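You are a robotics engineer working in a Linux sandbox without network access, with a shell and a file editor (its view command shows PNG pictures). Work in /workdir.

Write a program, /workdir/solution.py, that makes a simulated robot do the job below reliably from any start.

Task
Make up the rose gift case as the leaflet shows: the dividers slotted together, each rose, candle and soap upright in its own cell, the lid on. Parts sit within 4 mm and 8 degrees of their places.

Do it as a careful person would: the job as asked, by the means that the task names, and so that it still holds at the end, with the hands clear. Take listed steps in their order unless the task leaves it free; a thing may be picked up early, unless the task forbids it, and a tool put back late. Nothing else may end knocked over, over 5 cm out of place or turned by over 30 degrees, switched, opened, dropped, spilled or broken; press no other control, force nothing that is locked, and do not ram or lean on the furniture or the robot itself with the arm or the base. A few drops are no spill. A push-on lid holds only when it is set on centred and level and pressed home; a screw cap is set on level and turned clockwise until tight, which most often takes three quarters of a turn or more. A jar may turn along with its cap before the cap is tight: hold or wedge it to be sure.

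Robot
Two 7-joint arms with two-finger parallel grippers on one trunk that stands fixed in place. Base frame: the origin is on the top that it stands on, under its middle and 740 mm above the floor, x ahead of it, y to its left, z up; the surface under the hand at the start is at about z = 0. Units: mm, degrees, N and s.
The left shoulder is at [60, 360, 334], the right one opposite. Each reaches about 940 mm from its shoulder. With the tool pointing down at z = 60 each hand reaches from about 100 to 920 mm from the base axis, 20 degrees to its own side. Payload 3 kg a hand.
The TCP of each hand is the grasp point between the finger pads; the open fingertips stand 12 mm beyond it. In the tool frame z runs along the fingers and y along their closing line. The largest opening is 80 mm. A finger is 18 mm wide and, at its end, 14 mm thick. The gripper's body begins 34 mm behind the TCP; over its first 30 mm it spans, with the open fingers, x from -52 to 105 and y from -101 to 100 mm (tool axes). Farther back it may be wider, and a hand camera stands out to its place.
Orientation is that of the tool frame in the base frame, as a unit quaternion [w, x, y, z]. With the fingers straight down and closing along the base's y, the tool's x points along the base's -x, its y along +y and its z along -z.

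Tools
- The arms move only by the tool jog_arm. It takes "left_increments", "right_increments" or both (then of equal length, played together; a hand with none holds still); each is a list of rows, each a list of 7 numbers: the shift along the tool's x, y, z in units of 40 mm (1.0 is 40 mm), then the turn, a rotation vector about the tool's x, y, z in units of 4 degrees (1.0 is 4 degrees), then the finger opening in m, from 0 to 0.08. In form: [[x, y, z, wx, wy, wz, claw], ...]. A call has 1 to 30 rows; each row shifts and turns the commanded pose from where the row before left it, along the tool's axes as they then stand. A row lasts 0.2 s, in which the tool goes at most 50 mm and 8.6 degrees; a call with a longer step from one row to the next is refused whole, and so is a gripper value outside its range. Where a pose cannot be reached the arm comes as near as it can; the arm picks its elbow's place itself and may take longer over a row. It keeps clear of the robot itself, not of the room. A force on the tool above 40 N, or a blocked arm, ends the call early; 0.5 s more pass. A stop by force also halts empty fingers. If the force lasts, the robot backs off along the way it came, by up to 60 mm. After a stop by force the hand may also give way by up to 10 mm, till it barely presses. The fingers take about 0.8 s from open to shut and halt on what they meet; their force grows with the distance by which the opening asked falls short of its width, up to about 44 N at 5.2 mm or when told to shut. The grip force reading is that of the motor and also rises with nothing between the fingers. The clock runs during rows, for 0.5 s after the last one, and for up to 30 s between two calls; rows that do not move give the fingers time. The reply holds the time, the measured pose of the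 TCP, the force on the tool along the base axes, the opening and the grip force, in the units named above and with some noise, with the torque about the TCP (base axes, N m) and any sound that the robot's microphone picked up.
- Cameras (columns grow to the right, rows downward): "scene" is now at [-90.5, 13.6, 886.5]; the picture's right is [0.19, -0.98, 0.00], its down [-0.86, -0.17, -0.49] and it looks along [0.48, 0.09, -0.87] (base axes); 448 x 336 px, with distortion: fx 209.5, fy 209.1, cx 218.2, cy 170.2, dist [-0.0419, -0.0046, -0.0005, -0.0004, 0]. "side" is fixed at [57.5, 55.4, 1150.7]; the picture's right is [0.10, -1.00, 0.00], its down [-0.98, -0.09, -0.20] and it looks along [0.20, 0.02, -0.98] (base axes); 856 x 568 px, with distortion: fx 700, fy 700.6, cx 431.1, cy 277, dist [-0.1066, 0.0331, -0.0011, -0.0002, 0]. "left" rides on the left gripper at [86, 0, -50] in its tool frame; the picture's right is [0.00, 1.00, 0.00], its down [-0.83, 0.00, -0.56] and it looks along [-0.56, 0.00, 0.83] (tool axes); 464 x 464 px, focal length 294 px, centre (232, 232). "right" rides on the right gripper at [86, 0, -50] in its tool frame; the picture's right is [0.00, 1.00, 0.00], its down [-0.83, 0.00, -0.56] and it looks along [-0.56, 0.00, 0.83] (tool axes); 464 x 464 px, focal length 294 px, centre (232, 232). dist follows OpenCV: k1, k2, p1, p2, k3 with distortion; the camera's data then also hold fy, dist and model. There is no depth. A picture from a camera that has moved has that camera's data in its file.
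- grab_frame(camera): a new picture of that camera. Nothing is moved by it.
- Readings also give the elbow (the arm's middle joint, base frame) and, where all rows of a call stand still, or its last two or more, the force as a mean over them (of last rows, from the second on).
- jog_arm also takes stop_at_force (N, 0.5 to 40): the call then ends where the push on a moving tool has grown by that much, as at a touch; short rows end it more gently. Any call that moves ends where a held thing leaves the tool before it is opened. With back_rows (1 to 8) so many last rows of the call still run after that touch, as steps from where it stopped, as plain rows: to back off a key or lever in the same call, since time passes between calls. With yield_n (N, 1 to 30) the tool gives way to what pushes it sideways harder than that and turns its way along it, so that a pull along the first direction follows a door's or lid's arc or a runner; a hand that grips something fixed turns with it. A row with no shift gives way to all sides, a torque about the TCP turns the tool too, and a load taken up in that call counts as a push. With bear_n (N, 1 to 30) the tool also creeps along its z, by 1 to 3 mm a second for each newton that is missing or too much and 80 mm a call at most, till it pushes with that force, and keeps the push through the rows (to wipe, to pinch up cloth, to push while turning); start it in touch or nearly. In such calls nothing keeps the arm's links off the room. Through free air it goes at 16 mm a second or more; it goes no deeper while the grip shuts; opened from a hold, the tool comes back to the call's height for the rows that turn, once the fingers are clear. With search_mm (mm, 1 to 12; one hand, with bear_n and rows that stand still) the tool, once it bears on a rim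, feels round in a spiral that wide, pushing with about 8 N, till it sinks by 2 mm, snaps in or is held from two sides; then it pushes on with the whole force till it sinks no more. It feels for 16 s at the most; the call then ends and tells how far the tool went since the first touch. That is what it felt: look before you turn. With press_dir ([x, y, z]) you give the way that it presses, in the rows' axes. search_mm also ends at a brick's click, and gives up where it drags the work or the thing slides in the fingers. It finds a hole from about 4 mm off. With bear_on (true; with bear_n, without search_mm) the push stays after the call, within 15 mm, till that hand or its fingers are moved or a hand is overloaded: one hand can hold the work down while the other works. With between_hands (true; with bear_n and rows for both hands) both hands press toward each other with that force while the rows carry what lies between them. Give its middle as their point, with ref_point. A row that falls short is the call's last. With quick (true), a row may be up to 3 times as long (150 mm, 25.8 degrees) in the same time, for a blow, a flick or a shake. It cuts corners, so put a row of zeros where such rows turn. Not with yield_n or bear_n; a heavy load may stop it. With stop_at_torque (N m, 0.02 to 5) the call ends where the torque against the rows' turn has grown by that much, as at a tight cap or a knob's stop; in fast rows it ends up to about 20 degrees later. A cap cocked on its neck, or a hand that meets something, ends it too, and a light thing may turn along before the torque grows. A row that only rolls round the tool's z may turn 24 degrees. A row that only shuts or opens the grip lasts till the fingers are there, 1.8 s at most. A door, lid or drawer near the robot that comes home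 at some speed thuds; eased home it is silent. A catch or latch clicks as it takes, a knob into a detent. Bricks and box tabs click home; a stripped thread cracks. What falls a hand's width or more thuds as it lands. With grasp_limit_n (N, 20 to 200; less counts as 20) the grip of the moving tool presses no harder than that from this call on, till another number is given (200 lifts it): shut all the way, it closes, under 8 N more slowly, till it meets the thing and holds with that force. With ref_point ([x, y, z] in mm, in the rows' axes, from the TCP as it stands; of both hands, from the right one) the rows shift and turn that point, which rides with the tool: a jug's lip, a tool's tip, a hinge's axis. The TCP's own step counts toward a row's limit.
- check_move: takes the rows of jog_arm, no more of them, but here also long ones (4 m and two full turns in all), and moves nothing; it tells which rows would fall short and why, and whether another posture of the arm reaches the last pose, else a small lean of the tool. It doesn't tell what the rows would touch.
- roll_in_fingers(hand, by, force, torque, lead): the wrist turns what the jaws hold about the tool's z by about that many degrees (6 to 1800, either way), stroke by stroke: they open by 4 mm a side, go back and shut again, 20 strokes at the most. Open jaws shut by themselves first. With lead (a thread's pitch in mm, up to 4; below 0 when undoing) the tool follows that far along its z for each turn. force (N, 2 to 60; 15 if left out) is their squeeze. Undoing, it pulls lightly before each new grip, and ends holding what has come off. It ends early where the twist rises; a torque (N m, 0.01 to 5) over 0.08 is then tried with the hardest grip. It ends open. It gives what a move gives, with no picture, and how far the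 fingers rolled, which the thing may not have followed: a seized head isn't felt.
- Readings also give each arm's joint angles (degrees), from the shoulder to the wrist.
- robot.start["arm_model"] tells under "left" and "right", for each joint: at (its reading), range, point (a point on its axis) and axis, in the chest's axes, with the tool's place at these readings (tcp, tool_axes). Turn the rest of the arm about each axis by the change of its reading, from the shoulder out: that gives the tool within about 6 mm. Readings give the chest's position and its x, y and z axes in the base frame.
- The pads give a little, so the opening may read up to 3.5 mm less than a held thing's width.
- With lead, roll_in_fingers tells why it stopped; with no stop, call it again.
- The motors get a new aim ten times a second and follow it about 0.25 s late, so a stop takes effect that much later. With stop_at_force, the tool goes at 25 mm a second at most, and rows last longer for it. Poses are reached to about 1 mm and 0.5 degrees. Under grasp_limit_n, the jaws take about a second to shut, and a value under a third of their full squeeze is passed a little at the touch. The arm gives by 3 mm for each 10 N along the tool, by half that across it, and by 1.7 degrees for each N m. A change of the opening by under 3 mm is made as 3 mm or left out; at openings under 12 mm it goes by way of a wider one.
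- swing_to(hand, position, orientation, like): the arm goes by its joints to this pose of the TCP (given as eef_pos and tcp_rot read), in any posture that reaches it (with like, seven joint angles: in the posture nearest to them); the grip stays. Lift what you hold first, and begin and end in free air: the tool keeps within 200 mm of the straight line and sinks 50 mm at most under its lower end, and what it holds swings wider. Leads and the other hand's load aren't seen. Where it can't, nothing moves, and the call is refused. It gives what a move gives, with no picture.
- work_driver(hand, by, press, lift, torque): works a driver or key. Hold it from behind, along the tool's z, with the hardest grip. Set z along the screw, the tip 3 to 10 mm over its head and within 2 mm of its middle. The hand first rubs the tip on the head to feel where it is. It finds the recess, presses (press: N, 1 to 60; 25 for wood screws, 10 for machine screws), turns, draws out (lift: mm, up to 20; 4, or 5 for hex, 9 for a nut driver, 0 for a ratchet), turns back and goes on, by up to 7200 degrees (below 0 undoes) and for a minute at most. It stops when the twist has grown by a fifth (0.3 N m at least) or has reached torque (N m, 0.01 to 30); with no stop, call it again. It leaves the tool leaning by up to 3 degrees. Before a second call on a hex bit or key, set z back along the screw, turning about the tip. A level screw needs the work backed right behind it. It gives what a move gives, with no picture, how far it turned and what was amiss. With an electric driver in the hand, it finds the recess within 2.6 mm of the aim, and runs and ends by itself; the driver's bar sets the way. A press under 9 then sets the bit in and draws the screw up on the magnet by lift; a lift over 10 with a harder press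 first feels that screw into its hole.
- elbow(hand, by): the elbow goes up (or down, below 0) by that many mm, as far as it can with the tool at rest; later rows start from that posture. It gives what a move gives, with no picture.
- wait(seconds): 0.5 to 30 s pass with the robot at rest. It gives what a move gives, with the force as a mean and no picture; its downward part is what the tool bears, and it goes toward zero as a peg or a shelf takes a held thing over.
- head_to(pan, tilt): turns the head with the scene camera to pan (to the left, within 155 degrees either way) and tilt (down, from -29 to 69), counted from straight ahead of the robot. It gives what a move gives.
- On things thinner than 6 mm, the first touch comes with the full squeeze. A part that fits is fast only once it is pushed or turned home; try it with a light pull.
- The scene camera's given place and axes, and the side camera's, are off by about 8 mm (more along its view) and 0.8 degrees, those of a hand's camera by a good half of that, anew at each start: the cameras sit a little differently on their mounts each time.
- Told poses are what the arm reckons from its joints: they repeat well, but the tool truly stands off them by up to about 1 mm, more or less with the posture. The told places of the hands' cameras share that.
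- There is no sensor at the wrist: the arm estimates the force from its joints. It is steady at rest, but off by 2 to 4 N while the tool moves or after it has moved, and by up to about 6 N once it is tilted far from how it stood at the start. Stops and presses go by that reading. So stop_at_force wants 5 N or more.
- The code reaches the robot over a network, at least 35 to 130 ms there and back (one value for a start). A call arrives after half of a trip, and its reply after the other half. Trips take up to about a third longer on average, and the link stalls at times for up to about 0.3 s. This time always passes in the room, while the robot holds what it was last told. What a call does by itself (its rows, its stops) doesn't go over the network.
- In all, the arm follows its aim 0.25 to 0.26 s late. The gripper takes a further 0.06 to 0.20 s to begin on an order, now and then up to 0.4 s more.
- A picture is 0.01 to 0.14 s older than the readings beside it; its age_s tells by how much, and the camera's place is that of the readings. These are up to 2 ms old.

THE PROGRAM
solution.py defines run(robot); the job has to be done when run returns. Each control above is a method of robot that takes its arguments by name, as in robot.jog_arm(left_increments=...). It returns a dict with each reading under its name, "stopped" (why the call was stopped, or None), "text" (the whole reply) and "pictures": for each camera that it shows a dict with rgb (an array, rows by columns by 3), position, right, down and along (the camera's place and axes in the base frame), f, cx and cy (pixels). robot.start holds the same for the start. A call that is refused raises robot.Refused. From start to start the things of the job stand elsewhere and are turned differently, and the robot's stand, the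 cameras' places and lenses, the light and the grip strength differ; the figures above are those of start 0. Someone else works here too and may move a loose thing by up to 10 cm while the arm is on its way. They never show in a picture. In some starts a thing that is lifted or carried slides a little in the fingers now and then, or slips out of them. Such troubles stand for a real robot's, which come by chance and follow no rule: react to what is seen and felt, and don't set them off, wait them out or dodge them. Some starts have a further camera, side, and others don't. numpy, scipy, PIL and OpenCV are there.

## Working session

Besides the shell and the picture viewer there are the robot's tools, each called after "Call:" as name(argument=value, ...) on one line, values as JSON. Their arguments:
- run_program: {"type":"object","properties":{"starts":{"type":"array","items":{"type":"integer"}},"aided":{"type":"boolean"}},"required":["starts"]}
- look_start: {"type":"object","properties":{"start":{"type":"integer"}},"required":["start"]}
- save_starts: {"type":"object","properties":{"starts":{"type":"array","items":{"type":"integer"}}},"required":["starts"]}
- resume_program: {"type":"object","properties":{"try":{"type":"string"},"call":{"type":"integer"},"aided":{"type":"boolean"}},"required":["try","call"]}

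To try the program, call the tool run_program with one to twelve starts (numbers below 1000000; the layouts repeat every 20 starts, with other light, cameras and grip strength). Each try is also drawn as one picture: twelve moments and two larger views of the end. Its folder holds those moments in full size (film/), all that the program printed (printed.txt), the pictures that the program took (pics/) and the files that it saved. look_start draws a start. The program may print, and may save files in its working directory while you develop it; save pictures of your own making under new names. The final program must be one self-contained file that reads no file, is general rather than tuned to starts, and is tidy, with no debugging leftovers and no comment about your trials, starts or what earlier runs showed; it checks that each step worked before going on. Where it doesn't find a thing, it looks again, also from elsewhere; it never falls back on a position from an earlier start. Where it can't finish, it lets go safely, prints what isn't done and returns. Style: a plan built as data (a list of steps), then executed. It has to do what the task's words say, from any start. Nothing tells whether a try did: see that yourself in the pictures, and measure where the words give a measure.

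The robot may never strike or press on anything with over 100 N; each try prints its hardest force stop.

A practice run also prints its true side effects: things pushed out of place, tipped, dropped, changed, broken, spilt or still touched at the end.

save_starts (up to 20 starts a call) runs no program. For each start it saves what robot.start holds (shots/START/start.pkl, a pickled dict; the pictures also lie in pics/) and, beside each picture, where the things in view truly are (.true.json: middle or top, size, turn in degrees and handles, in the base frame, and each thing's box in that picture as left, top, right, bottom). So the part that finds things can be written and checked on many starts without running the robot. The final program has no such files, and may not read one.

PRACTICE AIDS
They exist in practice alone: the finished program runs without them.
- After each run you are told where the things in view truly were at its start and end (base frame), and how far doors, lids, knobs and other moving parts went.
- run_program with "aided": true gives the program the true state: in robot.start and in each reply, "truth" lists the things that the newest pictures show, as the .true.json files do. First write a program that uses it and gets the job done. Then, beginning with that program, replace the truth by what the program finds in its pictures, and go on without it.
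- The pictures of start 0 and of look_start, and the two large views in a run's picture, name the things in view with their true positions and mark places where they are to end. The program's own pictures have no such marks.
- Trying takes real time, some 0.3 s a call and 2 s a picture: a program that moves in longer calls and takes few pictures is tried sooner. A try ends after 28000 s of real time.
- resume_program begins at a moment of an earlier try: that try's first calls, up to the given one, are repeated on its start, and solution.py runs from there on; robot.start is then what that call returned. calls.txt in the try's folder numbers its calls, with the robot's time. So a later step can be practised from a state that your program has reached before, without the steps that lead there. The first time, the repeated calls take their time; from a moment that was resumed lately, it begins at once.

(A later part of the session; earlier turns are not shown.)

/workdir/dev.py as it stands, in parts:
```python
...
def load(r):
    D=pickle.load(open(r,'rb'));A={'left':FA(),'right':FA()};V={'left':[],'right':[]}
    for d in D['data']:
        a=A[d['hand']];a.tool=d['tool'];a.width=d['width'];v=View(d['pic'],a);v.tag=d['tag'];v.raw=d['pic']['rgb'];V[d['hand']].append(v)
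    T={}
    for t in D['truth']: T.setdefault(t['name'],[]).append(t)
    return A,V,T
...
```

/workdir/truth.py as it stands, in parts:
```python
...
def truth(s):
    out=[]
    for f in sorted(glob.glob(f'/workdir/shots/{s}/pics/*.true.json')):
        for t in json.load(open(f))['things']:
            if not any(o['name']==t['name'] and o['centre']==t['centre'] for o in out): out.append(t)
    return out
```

```bash
cd /workdir && cat runs/008_start7/log.txt | cut -c1-220; echo ------; cat runs/008_start2/log.txt | cut -c1-220 | tail -70
```

```text
  ## 1 jog_a l 1.0 [519.6  91.5 329.8] [ 24  -2   6 122   0  61  30] 2 F [-1.6  0.7  1. ] w 80.0  
  ## 2 jog_a r 1.8 [ 495.6 -451.1  338.4] [-12 -18   0 137   0  61 -12] 1 F [-0.4  0.  -0.4] w 80.0  
  ## 3 swing l 3.9 [349.6 470.1 340.2] [-21 -45   0 157   0  68  -1] 0 F [ 0.5  0.1 -0.6] w 80.0  
  ## 5 jog_a r 5.7 [ 432.  -420.4  355.9] [-12 -13   3 127   0  94   0] 5 F [ 0.5 -0.4 -0.7] w 80.0  
  pic 0 prepare/survey
  ## 9 jog_a r 8.9 [ 433.  -224.5  355.5] [ -1 -11  15 125  11  93  16] 6 F [ 0.1 -1.2 -1.5] w 80.0  
  pic 1 prepare/survey
  ## 13 jog_a r 12.5 [429.8  -0.8 355.5] [ 13  11  29 101   6  95  22] 7 F [ 0.2  1.  -1.1] w 80.0  
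  pic 2 prepare/survey
  ## 17 jog_a r 16.5 [464.7   7.9 276.4] [ 15  20  27 101   3  86  24] 4 F [ 0.2  0.5 -0.7] w 80.0  
  pic 3 prepare/calibrate
  ## 21 jog_a r 19.4 [442.3  56.5 166.1] [ 29  37  23  92 -13  88  43] 5 F [ 0.4 -0.1  0.3] w 80.0  
  pic 4 prepare/calibrate
  ## 25 jog_a r 22.4 [403.2   6.6 145.6] [ 23  12  24 134 -16  40  46] 5 F [-0.5 -0.1  0.6] w 80.0  
  pic 5 prepare/calibrate
  ## 29 jog_a r 25.4 [442.1 -40.5 178.7] [  6  12  29 129  19  53   0] 5 F [ 0.1  0.  -0.9] w 80.0  
  pic 6 prepare/calibrate
  ## 32 swing r 28.5 [424.3  49.  139.5] [ 15  37  40 103 -26  78 -12] 0 F [-0.2 -1.1 -0.5] w 80.0  
  pic 7 prepare/calibrate
  ## 35 swing r 33.1 [424.4  48.3 229.6] [ 13  29  43 100 -20  87 -15] 0 F [ 0.6  0.3 -0.2] w 80.0  
  ## 36 swing r 36.0 [ 349.8 -470.4  430.4] [-21 -46   0 144   0  81  -1] 0 F [ 0.5 -0.6  0.3] w 80.0  
  ## 37 swing r 37.1 [ 350.3 -469.9  340.5] [-21 -45   0 157   0  68  -1] 0 F [ 1.  -0.3  0. ] w 80.0  
  ## 39 jog_a l 39.0 [432.6 419.6 355.4] [-16 -12   6 126   1  94   0] 5 F [-0.4  1.7  0. ] w 80.0  
  pic 8 prepare/survey
  ## 43 jog_a l 42.4 [426.5 193.8 355.8] [  1  -9  22 122   3  94  -5] 7 F [-0.9  2.2 -0.6] w 80.0  
  pic 9 prepare/survey
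  ## 47 jog_a l 45.9 [411.8 -24.5 357.1] [16 14 34 97 -4 98  2] 7 F [ 0.5  1.8 -0.2] w 80.0  
  pic 10 prepare/survey
  ## 51 jog_a l 48.7 [443.9 -50.2 278.4] [19 25 32 94 -9 91  5] 4 F [-0.2  0.5  0.2] w 80.0  
  pic 11 prepare/calibrate
  ## 55 jog_a l 51.5 [421.2  -0.  187.2] [  9  12  34 128   3  52 -11] 4 F [-2.8  0.3 -0.1] w 80.0  
  pic 12 prepare/calibrate
  ## 59 jog_a l 55.0 [398.9 -23.6 145.9] [ 24  14  26 131 -18  41  48] 7 F [ 1.   0.9 -0.8] w 80.0  
  pic 13 prepare/calibrate
  ## 62 swing l 58.6 [ 395.1 -109.   151.6] [ 58  42   3  84 -19  94 -11] 0 F [ 0.  -0.6 -1.3] w 80.0  
  pic 14 prepare/calibrate
  ## 66 jog_a l 61.5 [419.4 -64.  140. ] [ 46  31   6 102  -8  75 -24] 4 F [-1.1  1.3 -0.8] w 80.0  
  pic 15 prepare/calibrate
[[-400. -755.    0.]
 [ 690.  770. 2000.]] [('case', array([389.,  -7.,   0.]), 0), ('leaflet', array([526.,   8.,   0.]), 0), ('lid', array([387., 253.,   7.]), 1), ('long divider', array([247., 246.,  21.]), 0), ('long divider', array([207
===== long divider at (0, 0.5)
  ## 69 swing l 72.8 [292.7 167.5 227. ] [ 36 -18  11 152 -10  72  -6] 0 F [-0.2 -0.3 -0.7] w 80.0  
  pic 16 set_divider/pair_over
  ## 73 jog_a l 76.1 [344.1 246.9 231.3] [ 24 -19  -5 152   3  71 -12] 6 F [-1.2 -0.5 -0.3] w 80.0  
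  pic 17 set_divider/pair_over
hold [-18.   0.  31.] 180.0 180.0
  ## 76 jog_a l 82.3 [344.1 246.8 231.2] [ 24 -19  -5 152   3  71 -12] 2 F [-1.1 -0.5 -0.3] w 19.5  
  ## 77 swing l 83.7 [343.9 246.5 321.1] [ 24 -26  -4 144   3  86 -10] 0 F [ 0.6  1.4 -0.9] w 19.5  
  ## 78 swing l 87.0 [382.9 168.8 114. ] [-13   4  53 155 114   2 -10] 0 F [-1.4  1.2  1.7] w 19.5  
  ## 79 swing l 88.6 [247.7 227.4  98.9] [-27  12  74 158 145 -22  -8] 0 F [-0.8 -0.5 -0.2] w 19.5  
  ## 80 swing l 89.4 [248.1 227.2  98.9] [-28  13  74 158 145 -22  -8] 0 F [-0.8 -0.5 -0.1] w 19.5  
  pic 18 <module>/set_divider/come_over
refit [0.4 0.6 0. ] -0.02
  ## 84 jog_a l 91.7 [247.1 228.1  78.2] [-14  14  62 160 136 -18   3] 2 F [-0.2  0.1 -1.7] w 19.5  
  ## 85 jog_a l 93.9 [247.1 228.3  38.2] [ 24  15  29 163 116  -8  29] 8 F [-1.4  1.1 -0.3] w 19.5  
  ## 86 jog_a l 94.7 [247.9 228.2  39.3] [ 23  15  30 164 116  -8  29] 1 F [-1.8  0.5 -1. ] w 19.5  
  pic 19 at grasp
  ## 89 jog_a l 97.2 [247.9 228.1  39.3] [ 23  15  30 164 116  -8  29] 2 F [-1.8  0.4 -0.8] w 2.2  
hold [-17.9  -0.5  31.3] 179.84 179.79 2.2
  pic 20 gripped
  ## 92 jog_a l 99.5 [247.8 227.7  54.6] [  2  15  49 162 122 -14  19] 2 F [-1.9  0.9  0.8] w 2.2  
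  ## 93 jog_a l 100.7 [247.8 228.   99.9] [-31  14  78 159 143 -22  -7] 3 F [-1.7 -0.1 -3.4] w 2.2  
  pic 21 lifted
  ## swing_to REFUSED it found no way there; nothing moved
  ## 97 swing l 107.4 [247.8 228.   99.9] [-31  14  78 159 143 -22  -7] 0 F [-1.8 -0.1 -3.2] w 2.2  
  ## 98 swing l 110.2 [590.3 145.3 586.1] [-16 -19  48 130  59 -23  42] 0 F [-1.3 -1.4  0.4] w 2.2  
  ## 99 swing l 111.2 [577.1 131.7 651.6] [-16 -22  46 128  51 -22  47] 0 F [-2.  -3.2  0.3] w 2.2  
  ## 100 swing l 114.1 [367.9  19.  171.8] [  8   1  40 145  -1  35  55] 0 F [ 0.1  1.  -0.3] w 2.2  
  ## 101 swing l 115.3 [368.6  18.2  81.4] [ 19  17  26 144 -20  22  68] 0 F [-1.2 -0.2  1.7] w 2.2  
  pic 22 <module>/set_divider/hover_over
  ## 105 jog_a l 117.7 [367.7  18.7  67.3] [ 20  19  24 144 -22  20  70] 2 F [-1.7 -0.1  0.6] w 2.2  
  ## 106 jog_a l 118.5 [368.3  18.1  66.7] [ 20  19  24 143 -22  20  70] 1 F [-2.6  0.6  0.2] w 2.2  
  pic 23 low
settled (np.float64(0.2632251228871513), np.float64(0.05125827147611633))
  ## 109 jog_a l 123.0 [368.3  18.   36.9] [ 24  24  19 142 -27  17  74] 13 F [-0.3  1.1  0.1] w 2.2  
left 0.0 [-0.3  1.1  0.1] [-0.2 -0.3 -0.1]
  pic 24 in
  ## 112 jog_a l 125.4 [368.3  17.9  37. ] [ 24  24  19 142 -27  17  74] 2 F [-0.2  1.2  0.2] w 14.1  
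  ## 113 jog_a l 127.0 [368.5  18.5  86.9] [ 19  16  26 144 -18  23  67] 5 F [-1.2  2.8  1.1] w 14.1  
  ## 114 swing l 129.7 [456.1 -24.9 143.1] [ 18  32  25 104   2  73 -11] 0 F [-0.7  1.3 -0.2] w 14.1  
  pic 25 set_divider/pair_over
  ## 118 jog_a l 133.3 [372.3 -89.6 135.4] [ 44  33  22 103 -33  80   6] 8 F [-0.3 -0.7 -1.1] w 14.1  
  pic 26 set_divider/pair_over
===== long divider at (0, -0.5)
  ## 121 swing l 137.1 [269.  164.4 226.5] [ 37 -21  14 155  -8  72  -6] 0 F [-0.8 -0.9 -1.3] w 14.1  
  pic 27 set_divider/pair_over
  ## 125 jog_a l 140.3 [323.7 242.8 231.4] [ 25 -22  -4 155   3  72 -12] 6 F [-0.9 -0.5 -0.4] w 14.1  
  pic 28 set_divider/pair_over
hold [-45.   0.  31.] 180.0 180.0
  ## 128 jog_a l 145.5 [323.7 242.5 231.4] [ 25 -22  -3 155   3  72 -12] 2 F [-0.9 -0.4 -0.5] w 20.2  
  ## 129 swing l 149.3 [278.2 122.8  99.8] [  91    4  -56  158 -124   -3  -64] 0 F [-1.6  1.   1.1] w 20.2  
  ## 130 swing l 150.7 [209.9 198.1  99.2] [ 112   11  -75  159 -150  -21  -79] 0 F [ 0.  -0.2  0.5] w 20.2  
  pic 29 <module>/set_divider/come_over
refit [0.6 0.2 0. ] -0.07
  ## 134 jog_a l 153.1 [208.6 199.   77.5] [  96   13  -61  161 -139  -17  -92] 2 F [-1.2  1.1 -0.3] w 20.2  
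  ## 135 jog_a l 155.3 [208.7 198.8  38.8] [  54   14  -25  164 -120   -7 -118] 8 F [-1.5  1.2 -0.8] w 20.2  
  pic 30 at grasp
  ## 138 jog_a l 157.7 [208.6 198.7  39. ] [  52   14  -23  164 -120   -6 -117] 2 F [-1.1  1.  -1.3] w 2.2  
hold [-45.1   0.5  31. ] 179.59 -179.87 2.2
  pic 31 gripped
  ## 141 jog_a l 160.0 [208.7 199.3  53.6] [  76   13  -46  164 -124  -11 -112] 2 F [-0.5  1.6 -0.3] w 2.2  
  ## 142 jog_a l 161.2 [208.4 199.4  98.6] [ 115   11  -78  160 -148  -20  -81] 3 F [-1.2  1.1  0.5] w 2.2  
  pic 32 lifted
  ## swing_to REFUSED it found no way there; nothing moved
  ## 146 swing l 164.0 [208.5 199.3  98.5] [ 115   11  -78  160 -148  -20  -81] 0 F [-1.2  1.2  0.6] w 2.2  
  ## swing_to REFUSED it found no way there; nothing moved
  ## swing_to REFUSED it found no way there; nothing moved
  ## 149 swing l 166.0 [208.5 199.4  98.5] [ 115   11  -78  160 -148  -20  -81] 0 F [-1.2  1.3  0.6] w 2.2  
  ## 150 swing l 168.8 [310.8 -18.  208.1] [ 55  -5 -10 151 -98  -1 -86] 0 F [-1.2 -0.1 -0.3] w 2.2  
  ## 151 swing l 171.8 [433.6 -26.9 149.8] [ -11   26   58  129  -44   42 -101] 0 F [0.1 1.3 0.2] w 2.2  
  ## 152 swing l 172.8 [437.4 -29.6 171.5] [ -18   30   66  126  -38   47 -102] 0 F [-0.6  0.  -0.4] w 2.2  
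  ## 153 swing l 174.1 [437.  -29.   81.3] [ -7  38  51 125 -49  39 -95] 0 F [-1.   0.6  1.3] w 2.2  
  pic 33 <module>/set_divider/hover_over
  ## 157 jog_a l 176.5 [435.8 -30.   66.6] [ -5  40  49 124 -51  39 -94] 2 F [-0.2  1.1  0.2] w 2.2  
  ## 158 jog_a l 177.3 [435.9 -29.8  66.7] [ -6  40  49 125 -51  38 -94] 1 F [-0.1  0.6  1.6] w 2.2  
  ## 159 jog_a l 178.1 [435.1 -29.4  66.8] [ -6  40  49 125 -51  38 -94] 1 F [0.4 0.  1.4] w 2.2  
  ## 160 jog_a l 178.9 [435.1 -29.6  66.7] [ -5  40  49 125 -51  39 -94] 1 F [-0.5  0.7  0.9] w 2.2  
  ## 161 jog_a l 179.7 [435.7 -29.6  65.5] [ -6  40  49 125 -51  38 -94] 1 F [-1.4  0.   0.5] w 2.2  
  pic 34 low
settled (np.float64(1.0025271224348147), np.float64(0.2312842877266413))
  ## 164 jog_a l 184.1 [436.3 -29.7  35.8] [ -2  43  45 123 -55  36 -92] 13 F [-0.7  1.2  0.6] w 2.2  
left 0.0 [-0.7  1.2  0.6] [0.6 0.1 0.7]
  pic 35 in
  ## 167 jog_a l 186.6 [436.1 -29.6  35.7] [ -2  43  45 123 -55  36 -92] 2 F [-1.1  0.7  0.7] w 14.1  
  ## 168 jog_a l 188.2 [435.9 -29.8  85.5] [ -8  38  52 126 -49  40 -95] 5 F [-1.4 -0.3  0.7] w 14.1  
  ## 169 swing l 190.2 [399.5 -34.8 160.1] [  5  22  46 123 -22  55 -46] 0 F [-0.7  0.4 -1. ] w 14.1  
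  pic 36 set_divider/pair_over
  ## 173 jog_a l 193.8 [371.  -88.3 134. ] [ 36  36  31 103 -39  83   9] 8 F [-1.6 -0.7 -1.7] w 14.1  
  pic 37 set_divider/pair_over
===== short divider at (0.5, 0)
  ## 176 swing l 197.9 [380.2 444.7 337. ] [-16 -37   3 152  -3  69   0] 0 F [0.2 0.3 0.6] w 14.1  
  ## 177 swing l 199.1 [349.7 470.2 339.7] [-21 -45   0 157   0  68  -1] 0 F [-0.5  1.8  1.1] w 14.1  
  ## 179 jog_a r 201.1 [ 361.8 -318.7  226.2] [ -7 -17   8 152  15  73   1] 6 F [-0.1 -0.8 -0.6] w 80.0  
  pic 38 set_divider/pair_over
  ## 183 jog_a r 204.3 [ 338.  -228.   231.3] [  4 -20  24 152   2  71   6] 6 F [1.1 0.3 0. ] w 80.0  
  pic 39 set_divider/pair_over
hold [55. -0. 19.] 180.0 -0.0
  ## 186 jog_a r 210.6 [ 338.1 -228.   231.3] [  4 -20  24 152   2  71   6] 2 F [1.2 0.4 0.1] w 20.2  
  ## 187 swing r 214.3 [ 345.1 -195.3   91.9] [-12   9  54 156 121  -8  -5] 0 F [ 1.6  0.8 -1.4] w 20.2  
  ## 188 swing r 215.6 [ 265.8 -223.1   87.5] [-14  14  58 155 144 -21 -11] 0 F [-1.5 -1.   1.1] w 20.2  
  pic 40 <module>/set_divider/come_over
refit [-1.8  0.3  0. ] 0.06
  ## 192 jog_a r 217.9 [ 264.7 -225.8   65.5] [ -3  16  48 157 135 -17  -1] 2 F [-1.4 -1.   0.9] w 20.2  
  ## 193 jog_a r 220.1 [ 264.6 -225.7   25.9] [ 28  19  21 158 122  -8  17] 8 F [0.4 1.1 0.4] w 20.2  
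  ## 194 jog_a r 220.9 [ 264.7 -225.8   27.2] [ 27  19  22 158 122  -8  17] 1 F [-0.6  1.  -0.1] w 20.2  
  pic 41 at grasp
  ## 197 jog_a r 223.3 [ 264.6 -225.8   27.1] [ 27  19  22 158 122  -8  17] 2 F [-1.5  0.9  1.3] w 15.7  
hold [54.6  0.5 19.1] 179.84 -0.2 15.7
  pic 42 gripped
  ## 200 jog_a r 225.6 [ 265.1 -225.2   41.6] [ 12  18  36 158 125 -13  13] 2 F [-0.1  1.7 -3.7] w 15.7  
  ## 201 jog_a r 226.8 [ 265.  -225.4   87.2] [-17  15  61 156 142 -21  -9] 3 F [ 0.8 -1.3 -0.9] w 1.9  
  pic 43 lifted
  ## swing_to REFUSED it found no way there; nothing moved
  ## 205 swing r 232.0 [504.8 -34.2 272.8] [ 34   2  15 141  69 -15  60] 0 F [ 0.5 -0.1  0.2] w 1.9  
  ## swing_to REFUSED it found no way there; nothing moved
  ## swing_to REFUSED it found no way there; nothing moved
TROUBLE the right arm finds no way to [414.  50.  25.]
cpu 35.2
------
  pic 2 prepare/survey
  ## 17 jog_a r 16.5 [449.9 -10.2 277.9] [ 20  15  20 106   6  85  22] 4 F [-0.7  1.3  0.4] w 80.0  
  pic 3 prepare/calibrate
  ## 21 jog_a r 19.4 [428.1  39.  167.5] [32 32 18 98 -9 85 42] 5 F [ 0.8 -0.7  1.1] w 80.0  
  pic 4 prepare/calibrate
  ## 25 jog_a r 22.3 [389.2 -10.9 146.4] [ 28   9  19 139 -12  37  44] 5 F [-0.6  0.   1.8] w 80.0  
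  pic 5 prepare/calibrate
  ## 29 jog_a r 25.2 [428.1 -58.4 178.8] [ 14   8  20 133  23  53  -4] 5 F [-1.6 -0.1  0.1] w 80.0  
  pic 6 prepare/calibrate
  ## 32 swing r 28.3 [408.9  30.6 138.9] [ 12  34  41 109 -25  76 -12] 0 F [-0.8 -1.6  3.5] w 80.0  
  pic 7 prepare/calibrate
  ## 35 swing r 34.8 [ 349.5 -470.1  339.6] [-21 -45   0 157   0  68  -1] 0 F [2.2 2.3 0.6] w 80.0  
  ## 37 jog_a l 36.4 [432.1 420.3 355.3] [-16 -13   6 127   1  94   0] 5 F [-1.6 -1.  -0.6] w 80.0  
  pic 8 prepare/survey
  ## 41 jog_a l 39.8 [427.6 194.7 354.9] [  1  -9  22 122   3  94  -4] 7 F [ 0.7  1.2 -0.8] w 80.0  
  pic 9 prepare/survey
  ## 45 jog_a l 43.2 [413.3 -24.3 356.1] [16 14 34 97 -4 98  2] 7 F [ 2.2 -0.6  0.3] w 80.0  
  pic 10 prepare/survey
  ## 49 jog_a l 46.0 [437.  -70.4 277.2] [ 20  28  35  91 -11  92   7] 4 F [0.8 0.8 1.4] w 80.0  
  pic 11 prepare/calibrate
  ## 53 jog_a l 48.7 [413.3 -19.6 185.7] [  8  14  38 126   0  51  -8] 4 F [ 0.4 -1.1  1.1] w 80.0  
  pic 12 prepare/calibrate
  ## 57 jog_a l 52.0 [393.  -44.1 144.5] [ 24  17  28 128 -20  44  50] 7 F [ 2.3  0.5 -1.1] w 80.0  
  pic 13 prepare/calibrate
  ## 61 jog_a l 55.5 [ 413.6 -117.1  155.2] [ 38  49  27  75 -24 102  20] 8 F [ 2.   0.5 -0.4] w 80.0  
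  pic 14 prepare/calibrate
  ## 65 jog_a l 58.6 [411.1 -82.4 138.5] [ 22  38  37  99 -24  79 -13] 6 F [ 1.6 -1.5  2.7] w 80.0  
  pic 15 prepare/calibrate
[[-400. -780.    0.]
 [ 690.  720. 2000.]] [('case', array([381., -25.,   0.]), 0), ('leaflet', array([530.,   0.,   0.]), 0), ('lid', array([365., 340.,   7.]), 1), ('long divider', array([245., 274.,  21.]), 0), ('long divider', array([206
===== long divider at (0, 0.5)
  ## 68 swing l 69.5 [299. 196. 227.] [ 29 -20  13 154  -8  72  -6] 0 F [ 1.4 -1.3 -1.3] w 80.0  
  pic 16 set_divider/pair_over
  ## 72 jog_a l 72.6 [342.1 280.1 231.1] [ 17 -21  -4 154   3  72 -12] 6 F [-1.4 -1.8  1.4] w 80.0  
  pic 17 set_divider/pair_over
hold [-60.   0.  29.] 180.0 180.0
  ## 75 jog_a l 78.9 [342.  279.9 231. ] [ 17 -21  -4 154   3  72 -12] 2 F [-1.4 -1.8  1.4] w 20.0  
  ## 76 swing l 82.7 [346.2 146.8 108. ] [  77    5  -51  155 -120   -3  -67] 0 F [ 2.1 -0.2 -0.1] w 20.0  
  ## 77 swing l 84.0 [251.3 215.2  97.1] [  94   13  -67  156 -146  -22  -88] 0 F [ 1.2 -1.8 -0.5] w 20.0  
  pic 18 <module>/set_divider/come_over
TROUBLE the long divider is not where it was
===== long divider at (0, -0.5)
  ## 81 swing l 88.9 [386.5 225.  204.8] [ 45 -16 -15 155 -30  56  -2] 0 F [ 2.3 -0.3 -0.7] w 20.0  
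  ## 82 swing l 90.2 [316.9 219.8 231.5] [ 35 -21  -4 154  -6  72  14] 0 F [ 2.5  0.5 -0.5] w 20.0  
  pic 19 set_divider/pair_over
  ## 86 jog_a l 92.9 [340.7 280.5 231.2] [ 30 -22 -16 154  -1  72  -8] 4 F [-0.4 -2.7  0.3] w 20.0  
  pic 20 set_divider/pair_over
hold [-60.   0.  29.] 180.0 180.0
  ## 89 jog_a l 98.1 [340.8 280.4 231.2] [ 30 -22 -16 154  -1  72  -8] 2 F [-0.4 -2.7  0.4] w 20.0  
  ## 90 swing l 101.8 [335.2 149.6 106.1] [  74    5  -49  155 -123   -4  -69] 0 F [1.8 0.5 1.1] w 20.0  
  ## 91 swing l 103.1 [251.4 214.6  96.9] [  93   13  -66  156 -146  -22  -88] 0 F [ 0.2 -1.7  0. ] w 20.0  
  pic 21 <module>/set_divider/come_over
refit [1.2 1.  0. ] -0.02
  ## 95 jog_a l 105.3 [251.  216.   75.6] [  81   15  -56  157 -138  -19  -98] 2 F [0.9 0.2 0.5] w 20.0  
  ## 96 jog_a l 107.5 [250.9 215.8  36.4] [  52   17  -30  160 -122  -10 -119] 8 F [0.5 0.  0.7] w 20.0  
  pic 22 at grasp
  ## 99 jog_a l 110.0 [251.1 215.7  36.9] [  52   17  -30  160 -122  -10 -119] 2 F [0.7 0.3 0.6] w 2.3  
hold [-60.   -0.6  28.9] 179.89 180.0 2.3
  pic 23 gripped
  ## 102 jog_a l 112.2 [250.6 215.7  52.5] [  66   17  -43  159 -128  -14 -111] 2 F [ 0.8 -1.1 -1.8] w 2.3  
  ## 103 jog_a l 113.3 [250.5 215.4  96.9] [  94   13  -67  156 -146  -22  -88] 3 F [ 0.8  0.8 -0.7] w 2.3  
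  pic 24 lifted
  ## 106 swing l 116.0 [250.5 215.6  96.9] [  94   13  -67  156 -146  -22  -88] 0 F [ 0.9  0.9 -1. ] w 2.3  
  ## swing_to REFUSED it found no way there; nothing moved
  ## swing_to REFUSED it found no way there; nothing moved
  ## 109 swing l 119.3 [388.8 -81.1 286.9] [  83    2  -44  138  -82  -15 -101] 0 F [ 0.5 -1.5 -2.2] w 2.3  
  ## swing_to REFUSED it found no way there; nothing moved
  ## swing_to REFUSED it found no way there; nothing moved
TROUBLE the left arm finds no way to [445. -41.  34.]
cpu 23.53
```

```bash
cd /workdir && cat truth.py mont.py; ls runs; python3 - <<'E'
import json,glob
for s in range(20):
    f=glob.glob(f'shots/{s}/pics/*scene*.true.json') or glob.glob(f'shots/{s}/*scene*.true.json')
    T=json.load(open(f[0]))
    if s==0: print(T if not isinstance(T,dict) else T.keys())
    break
E
```

```text
import json,glob
def truth(s):
    out=[]
    for f in sorted(glob.glob(f'/workdir/shots/{s}/pics/*.true.json')):
        for t in json.load(open(f))['things']:
            if not any(o['name']==t['name'] and o['centre']==t['centre'] for o in out): out.append(t)
    return out
import cv2,numpy as np,glob,sys
def mont(fs,out='v/a.png',cols=4,scale=1,rot=False,lab=None):
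    ims=[cv2.imread(f) if isinstance(f,str) else f for f in fs]
    ims=[cv2.rotate(i,cv2.ROTATE_180) if rot else i for i in ims]
    H,W=ims[0].shape[:2]
    ims=[cv2.resize(i,(int(W*scale),int(H*scale)),interpolation=cv2.INTER_AREA if scale<1 else cv2.INTER_CUBIC) for i in ims]
    for k,(i,f) in enumerate(zip(ims,fs)):
        t=lab[k] if lab else (f.split('/')[-1][:-4] if isinstance(f,str) else '')
        cv2.putText(i,t,(4,14),0,0.45,(255,255,0),1)
    cols=min(cols,len(ims))
    ims+=[np.zeros_like(ims[0])]*(-len(ims)%cols)
    cv2.imwrite(out,np.vstack([np.hstack(ims[r:r+cols]) for r in range(0,len(ims),cols)]))
if __name__=='__main__':
    run=glob.glob(f'runs/{sys.argv[1]}*')[0]
    fs=[f for f in sorted(glob.glob(run+'/pics/*.png')) if '/000' not in f and 'scene' not in f and 'side' not in f]
    if len(sys.argv)>2:
        a,b=int(sys.argv[2]),int(sys.argv[3]); fs=[f for f in fs if a<=int(f.split('/')[-1].split('_')[0])<=b]
    mont(fs,rot=True,scale=float(sys.argv[4]) if len(sys.argv)>4 else 1,cols=int(sys.argv[5]) if len(sys.argv)>5 else 4)
002_start8
003_start1
004_start1
005_start13
005_start8
006_start0
006_start1
006_start10
006_start11
006_start14
006_start15
006_start17
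006_start18
006_start2
006_start4
006_start5
006_start9
007_start2
007_start7
008_start2
008_start7
dict_keys(['time_s', 'things'])
```

```bash
cd /workdir && python3 - <<'E'
from truth import truth
import numpy as np
print(truth(0)[0])
for s in range(20):
    T=truth(s); out=[]
    for t in T:
        n=t['name']
        if 'board' in n or 'leaflet' in n: continue
        c=np.round(t['centre']).astype(int)
        out.append(f"{''.join(w[0] for w in n.split())}{c[0]},{c[1]}"+(f",{c[2]}" if 'rose' in n or n in('candle','soap') else f"@{round(t.get('turn',t.get('turn_deg',0)) or 0)}"))
    print(s,' '.join(sorted(out)))
E
```

```text
{'name': 'gift case', 'centre': [346.0, 92.0, 16.0], 'size': [208.0, 190.0, 31.0], 'yaw': 98.0, 'tilt': 0, 'foot_top_z': [0.0, 31.0]}
0 ccl444,492@0 gc346,92@0 ld228,427@0 ld268,424@0 rb285,-278,29 rb384,-99,29 rb385,-310,29 rb410,-184,29 rb510,-308,18 rs457,-111@0 rs478,-176@0 sd209,-179@0 sd248,-184@0 vc308,-190@0 vc316,-112@0
1 ccl405,388@0 gc378,69@0 ld216,367@0 ld256,375@0 rb281,-71,18 rb322,-293,29 rb436,-385,18 rb478,-211,29 rb538,-321,18 rs401,-288@0 rs469,-100@0 sd227,-233@0 sd267,-232@0 vc327,-154@0 vc327,-232@0
2 ccl366,339@0 gc382,-26@0 ld206,270@0 ld246,274@0 rb278,-479,18 rb403,-252,29 rb403,-330,29 rb403,-408,29 rb492,-406,29 rs476,-330@0 rs485,-262@0 sd230,-330@0 sd270,-330@0 vc319,-194@0 vc339,-316@0
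3 ccl372,263@0 gc309,-58@0 ld205,216@0 ld244,223@0 rb306,-500,29 rb392,-314,29 rb393,-392,29 rb394,-470,29 rb467,-469,29 rs458,-333@0 rs466,-391@0 sd220,-395@0 sd260,-394@0 vc296,-312@0 vc320,-393@0
4 ccl384,315@0 gc352,-18@0 ld206,342@0 ld246,336@0 rb302,-269,29 rb310,-356,29 rb354,-204,29 rb382,-395,29 rb450,-422,29 rs453,-246@0 rs524,-410@0 sd224,-329@0 sd264,-327@0 vc291,-193@0 vc371,-258@0
5 ccl387,258@0 gc356,-122@0 ld207,239@0 ld246,234@0 rb393,-534,29 rb403,-352,29 rb421,-408,29 rb480,-590,18 rb482,-489,29 rs476,-430@0 rs486,-365@0 sd230,-430@0 sd270,-430@0 vc330,-352@0 vc333,-417@0
6 ccl419,441@0 gc313,50@0 ld213,325@0 ld253,330@0 rb343,-321,29 rb399,-305,29 rb401,-149,29 rb426,-243,29 rb477,-340,29 rs472,-108@0 rs502,-247@0 sd227,-225@0 sd267,-225@0 vc305,-227@0 vc328,-148@0
7 ccl387,253@0 gc389,-7@0 ld207,243@0 ld247,245@0 rb310,-346,29 rb383,-399,29 rb394,-268,29 rb398,-204,29 rb466,-346,29 rs469,-284@0 rs484,-176@0 sd223,-278@0 sd263,-279@0 vc311,-259@0 vc317,-170@0
8 ccl445,310@0 gc370,-70@0 ld221,192@0 ld260,201@0 rb292,-448,29 rb381,-434,29 rb386,-313,29 rb399,-187,22 rb484,-421,29 rs456,-254@0 rs456,-332@0 sd210,-330@0 sd250,-330@0 vc310,-331@0 vc315,-186@0
9 ccl386,393@0 gc312,38@0 ld184,298@0 ld224,299@0 rb282,-391,29 rb342,-325,29 rb347,-218,29 rb397,-398,29 rb498,-419,18 rs438,-144@0 rs449,-300@0 sd180,-280@0 sd220,-280@0 vc231,-145@0 vc260,-261@0
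10 ccl413,318@0 gc317,53@0 ld233,319@0 ld273,319@0 rb309,-215,29 rb313,-286,29 rb391,-149,29 rb392,-227,29 rb479,-315,29 rs464,-111@0 rs465,-206@0 sd219,-229@0 sd259,-229@0 vc280,-362@0 vc293,-71@0
11 ccl394,379@0 gc348,11@0 ld199,340@0 ld239,331@0 rb325,-399,29 rb378,-180,29 rb387,-363,29 rb409,-263,29 rb460,-363,29 rs458,-207@0 rs502,-282@0 sd213,-287@0 sd253,-287@0 vc297,-185@0 vc316,-303@0
12 ccl373,360@0 gc356,-48@0 ld206,247@0 ld245,256@0 rb337,-394,29 rb403,-252,29 rb403,-330,29 rb403,-408,29 rb482,-432,29 rs491,-212@0 rs499,-358@0 sd230,-330@0 sd270,-330@0 vc330,-252@0 vc330,-330@0
13 ccl375,386@0 gc234,5@0 ld165,296@0 ld205,297@0 rb280,-372,29 rb329,-134,18 rb339,-271,29 rb346,-348,29 rb355,-440,18 rs414,-206@0 rs464,-283@0 sd174,-301@0 sd214,-299@0 vc260,-297@0 vc269,-217@0
14 ccl488,456@0 gc388,103@0 ld227,374@0 ld267,380@0 rb334,-386,18 rb345,-106,29 rb408,-320,29 rb409,-242,29 rb502,-243,29 rs432,-114@0 rs454,-189@0 sd218,-258@0 sd256,-247@0 vc292,-155@0 vc343,-257@0
15 ccl403,359@0 gc321,4@0 ld199,275@0 ld239,275@0 rb325,-437,29 rb387,-254,29 rb387,-441,29 rb389,-363,29 rb460,-442,29 rs462,-364@0 rs470,-248@0 sd216,-359@0 sd256,-360@0 vc316,-361@0 vc325,-246@0
16 ccl366,296@0 gc350,55@0 ld200,296@0 ld240,300@0 rb334,-318,29 rb387,-119,29 rb433,-195,29 rb439,-289,29 rb514,-378,18 rs475,-97@0 rs496,-229@0 sd228,-248@0 sd268,-245@0 vc327,-150@0 vc328,-240@0
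17 ccl387,354@0 gc376,53@0 ld214,305@0 ld252,316@0 rb341,-332,29 rb403,-152,29 rb403,-230,29 rb470,-383,18 rb488,-294,29 rs492,-141@0 rs497,-221@0 sd230,-230@0 sd270,-230@0 vc330,-230@0 vc419,-94@0
18 ccl393,403@0 gc259,66@0 ld219,448@0 ld258,438@0 rb289,-298,29 rb361,-388,18 rb380,-233,29 rb400,-75,18 rb447,-316,29 rs468,-243@0 rs471,-129@0 sd208,-219@0 sd248,-222@0 vc310,-209@0 vc326,-132@0
19 ccl432,461@0 gc332,98@0 ld225,416@0 ld265,413@0 rb314,-318,29 rb403,-152,29 rb403,-230,29 rb403,-308,29 rb549,-338,18 rs485,-240@0 rs494,-141@0 sd230,-230@0 sd270,-230@0 vc342,-142@0 vc345,-231@0
```

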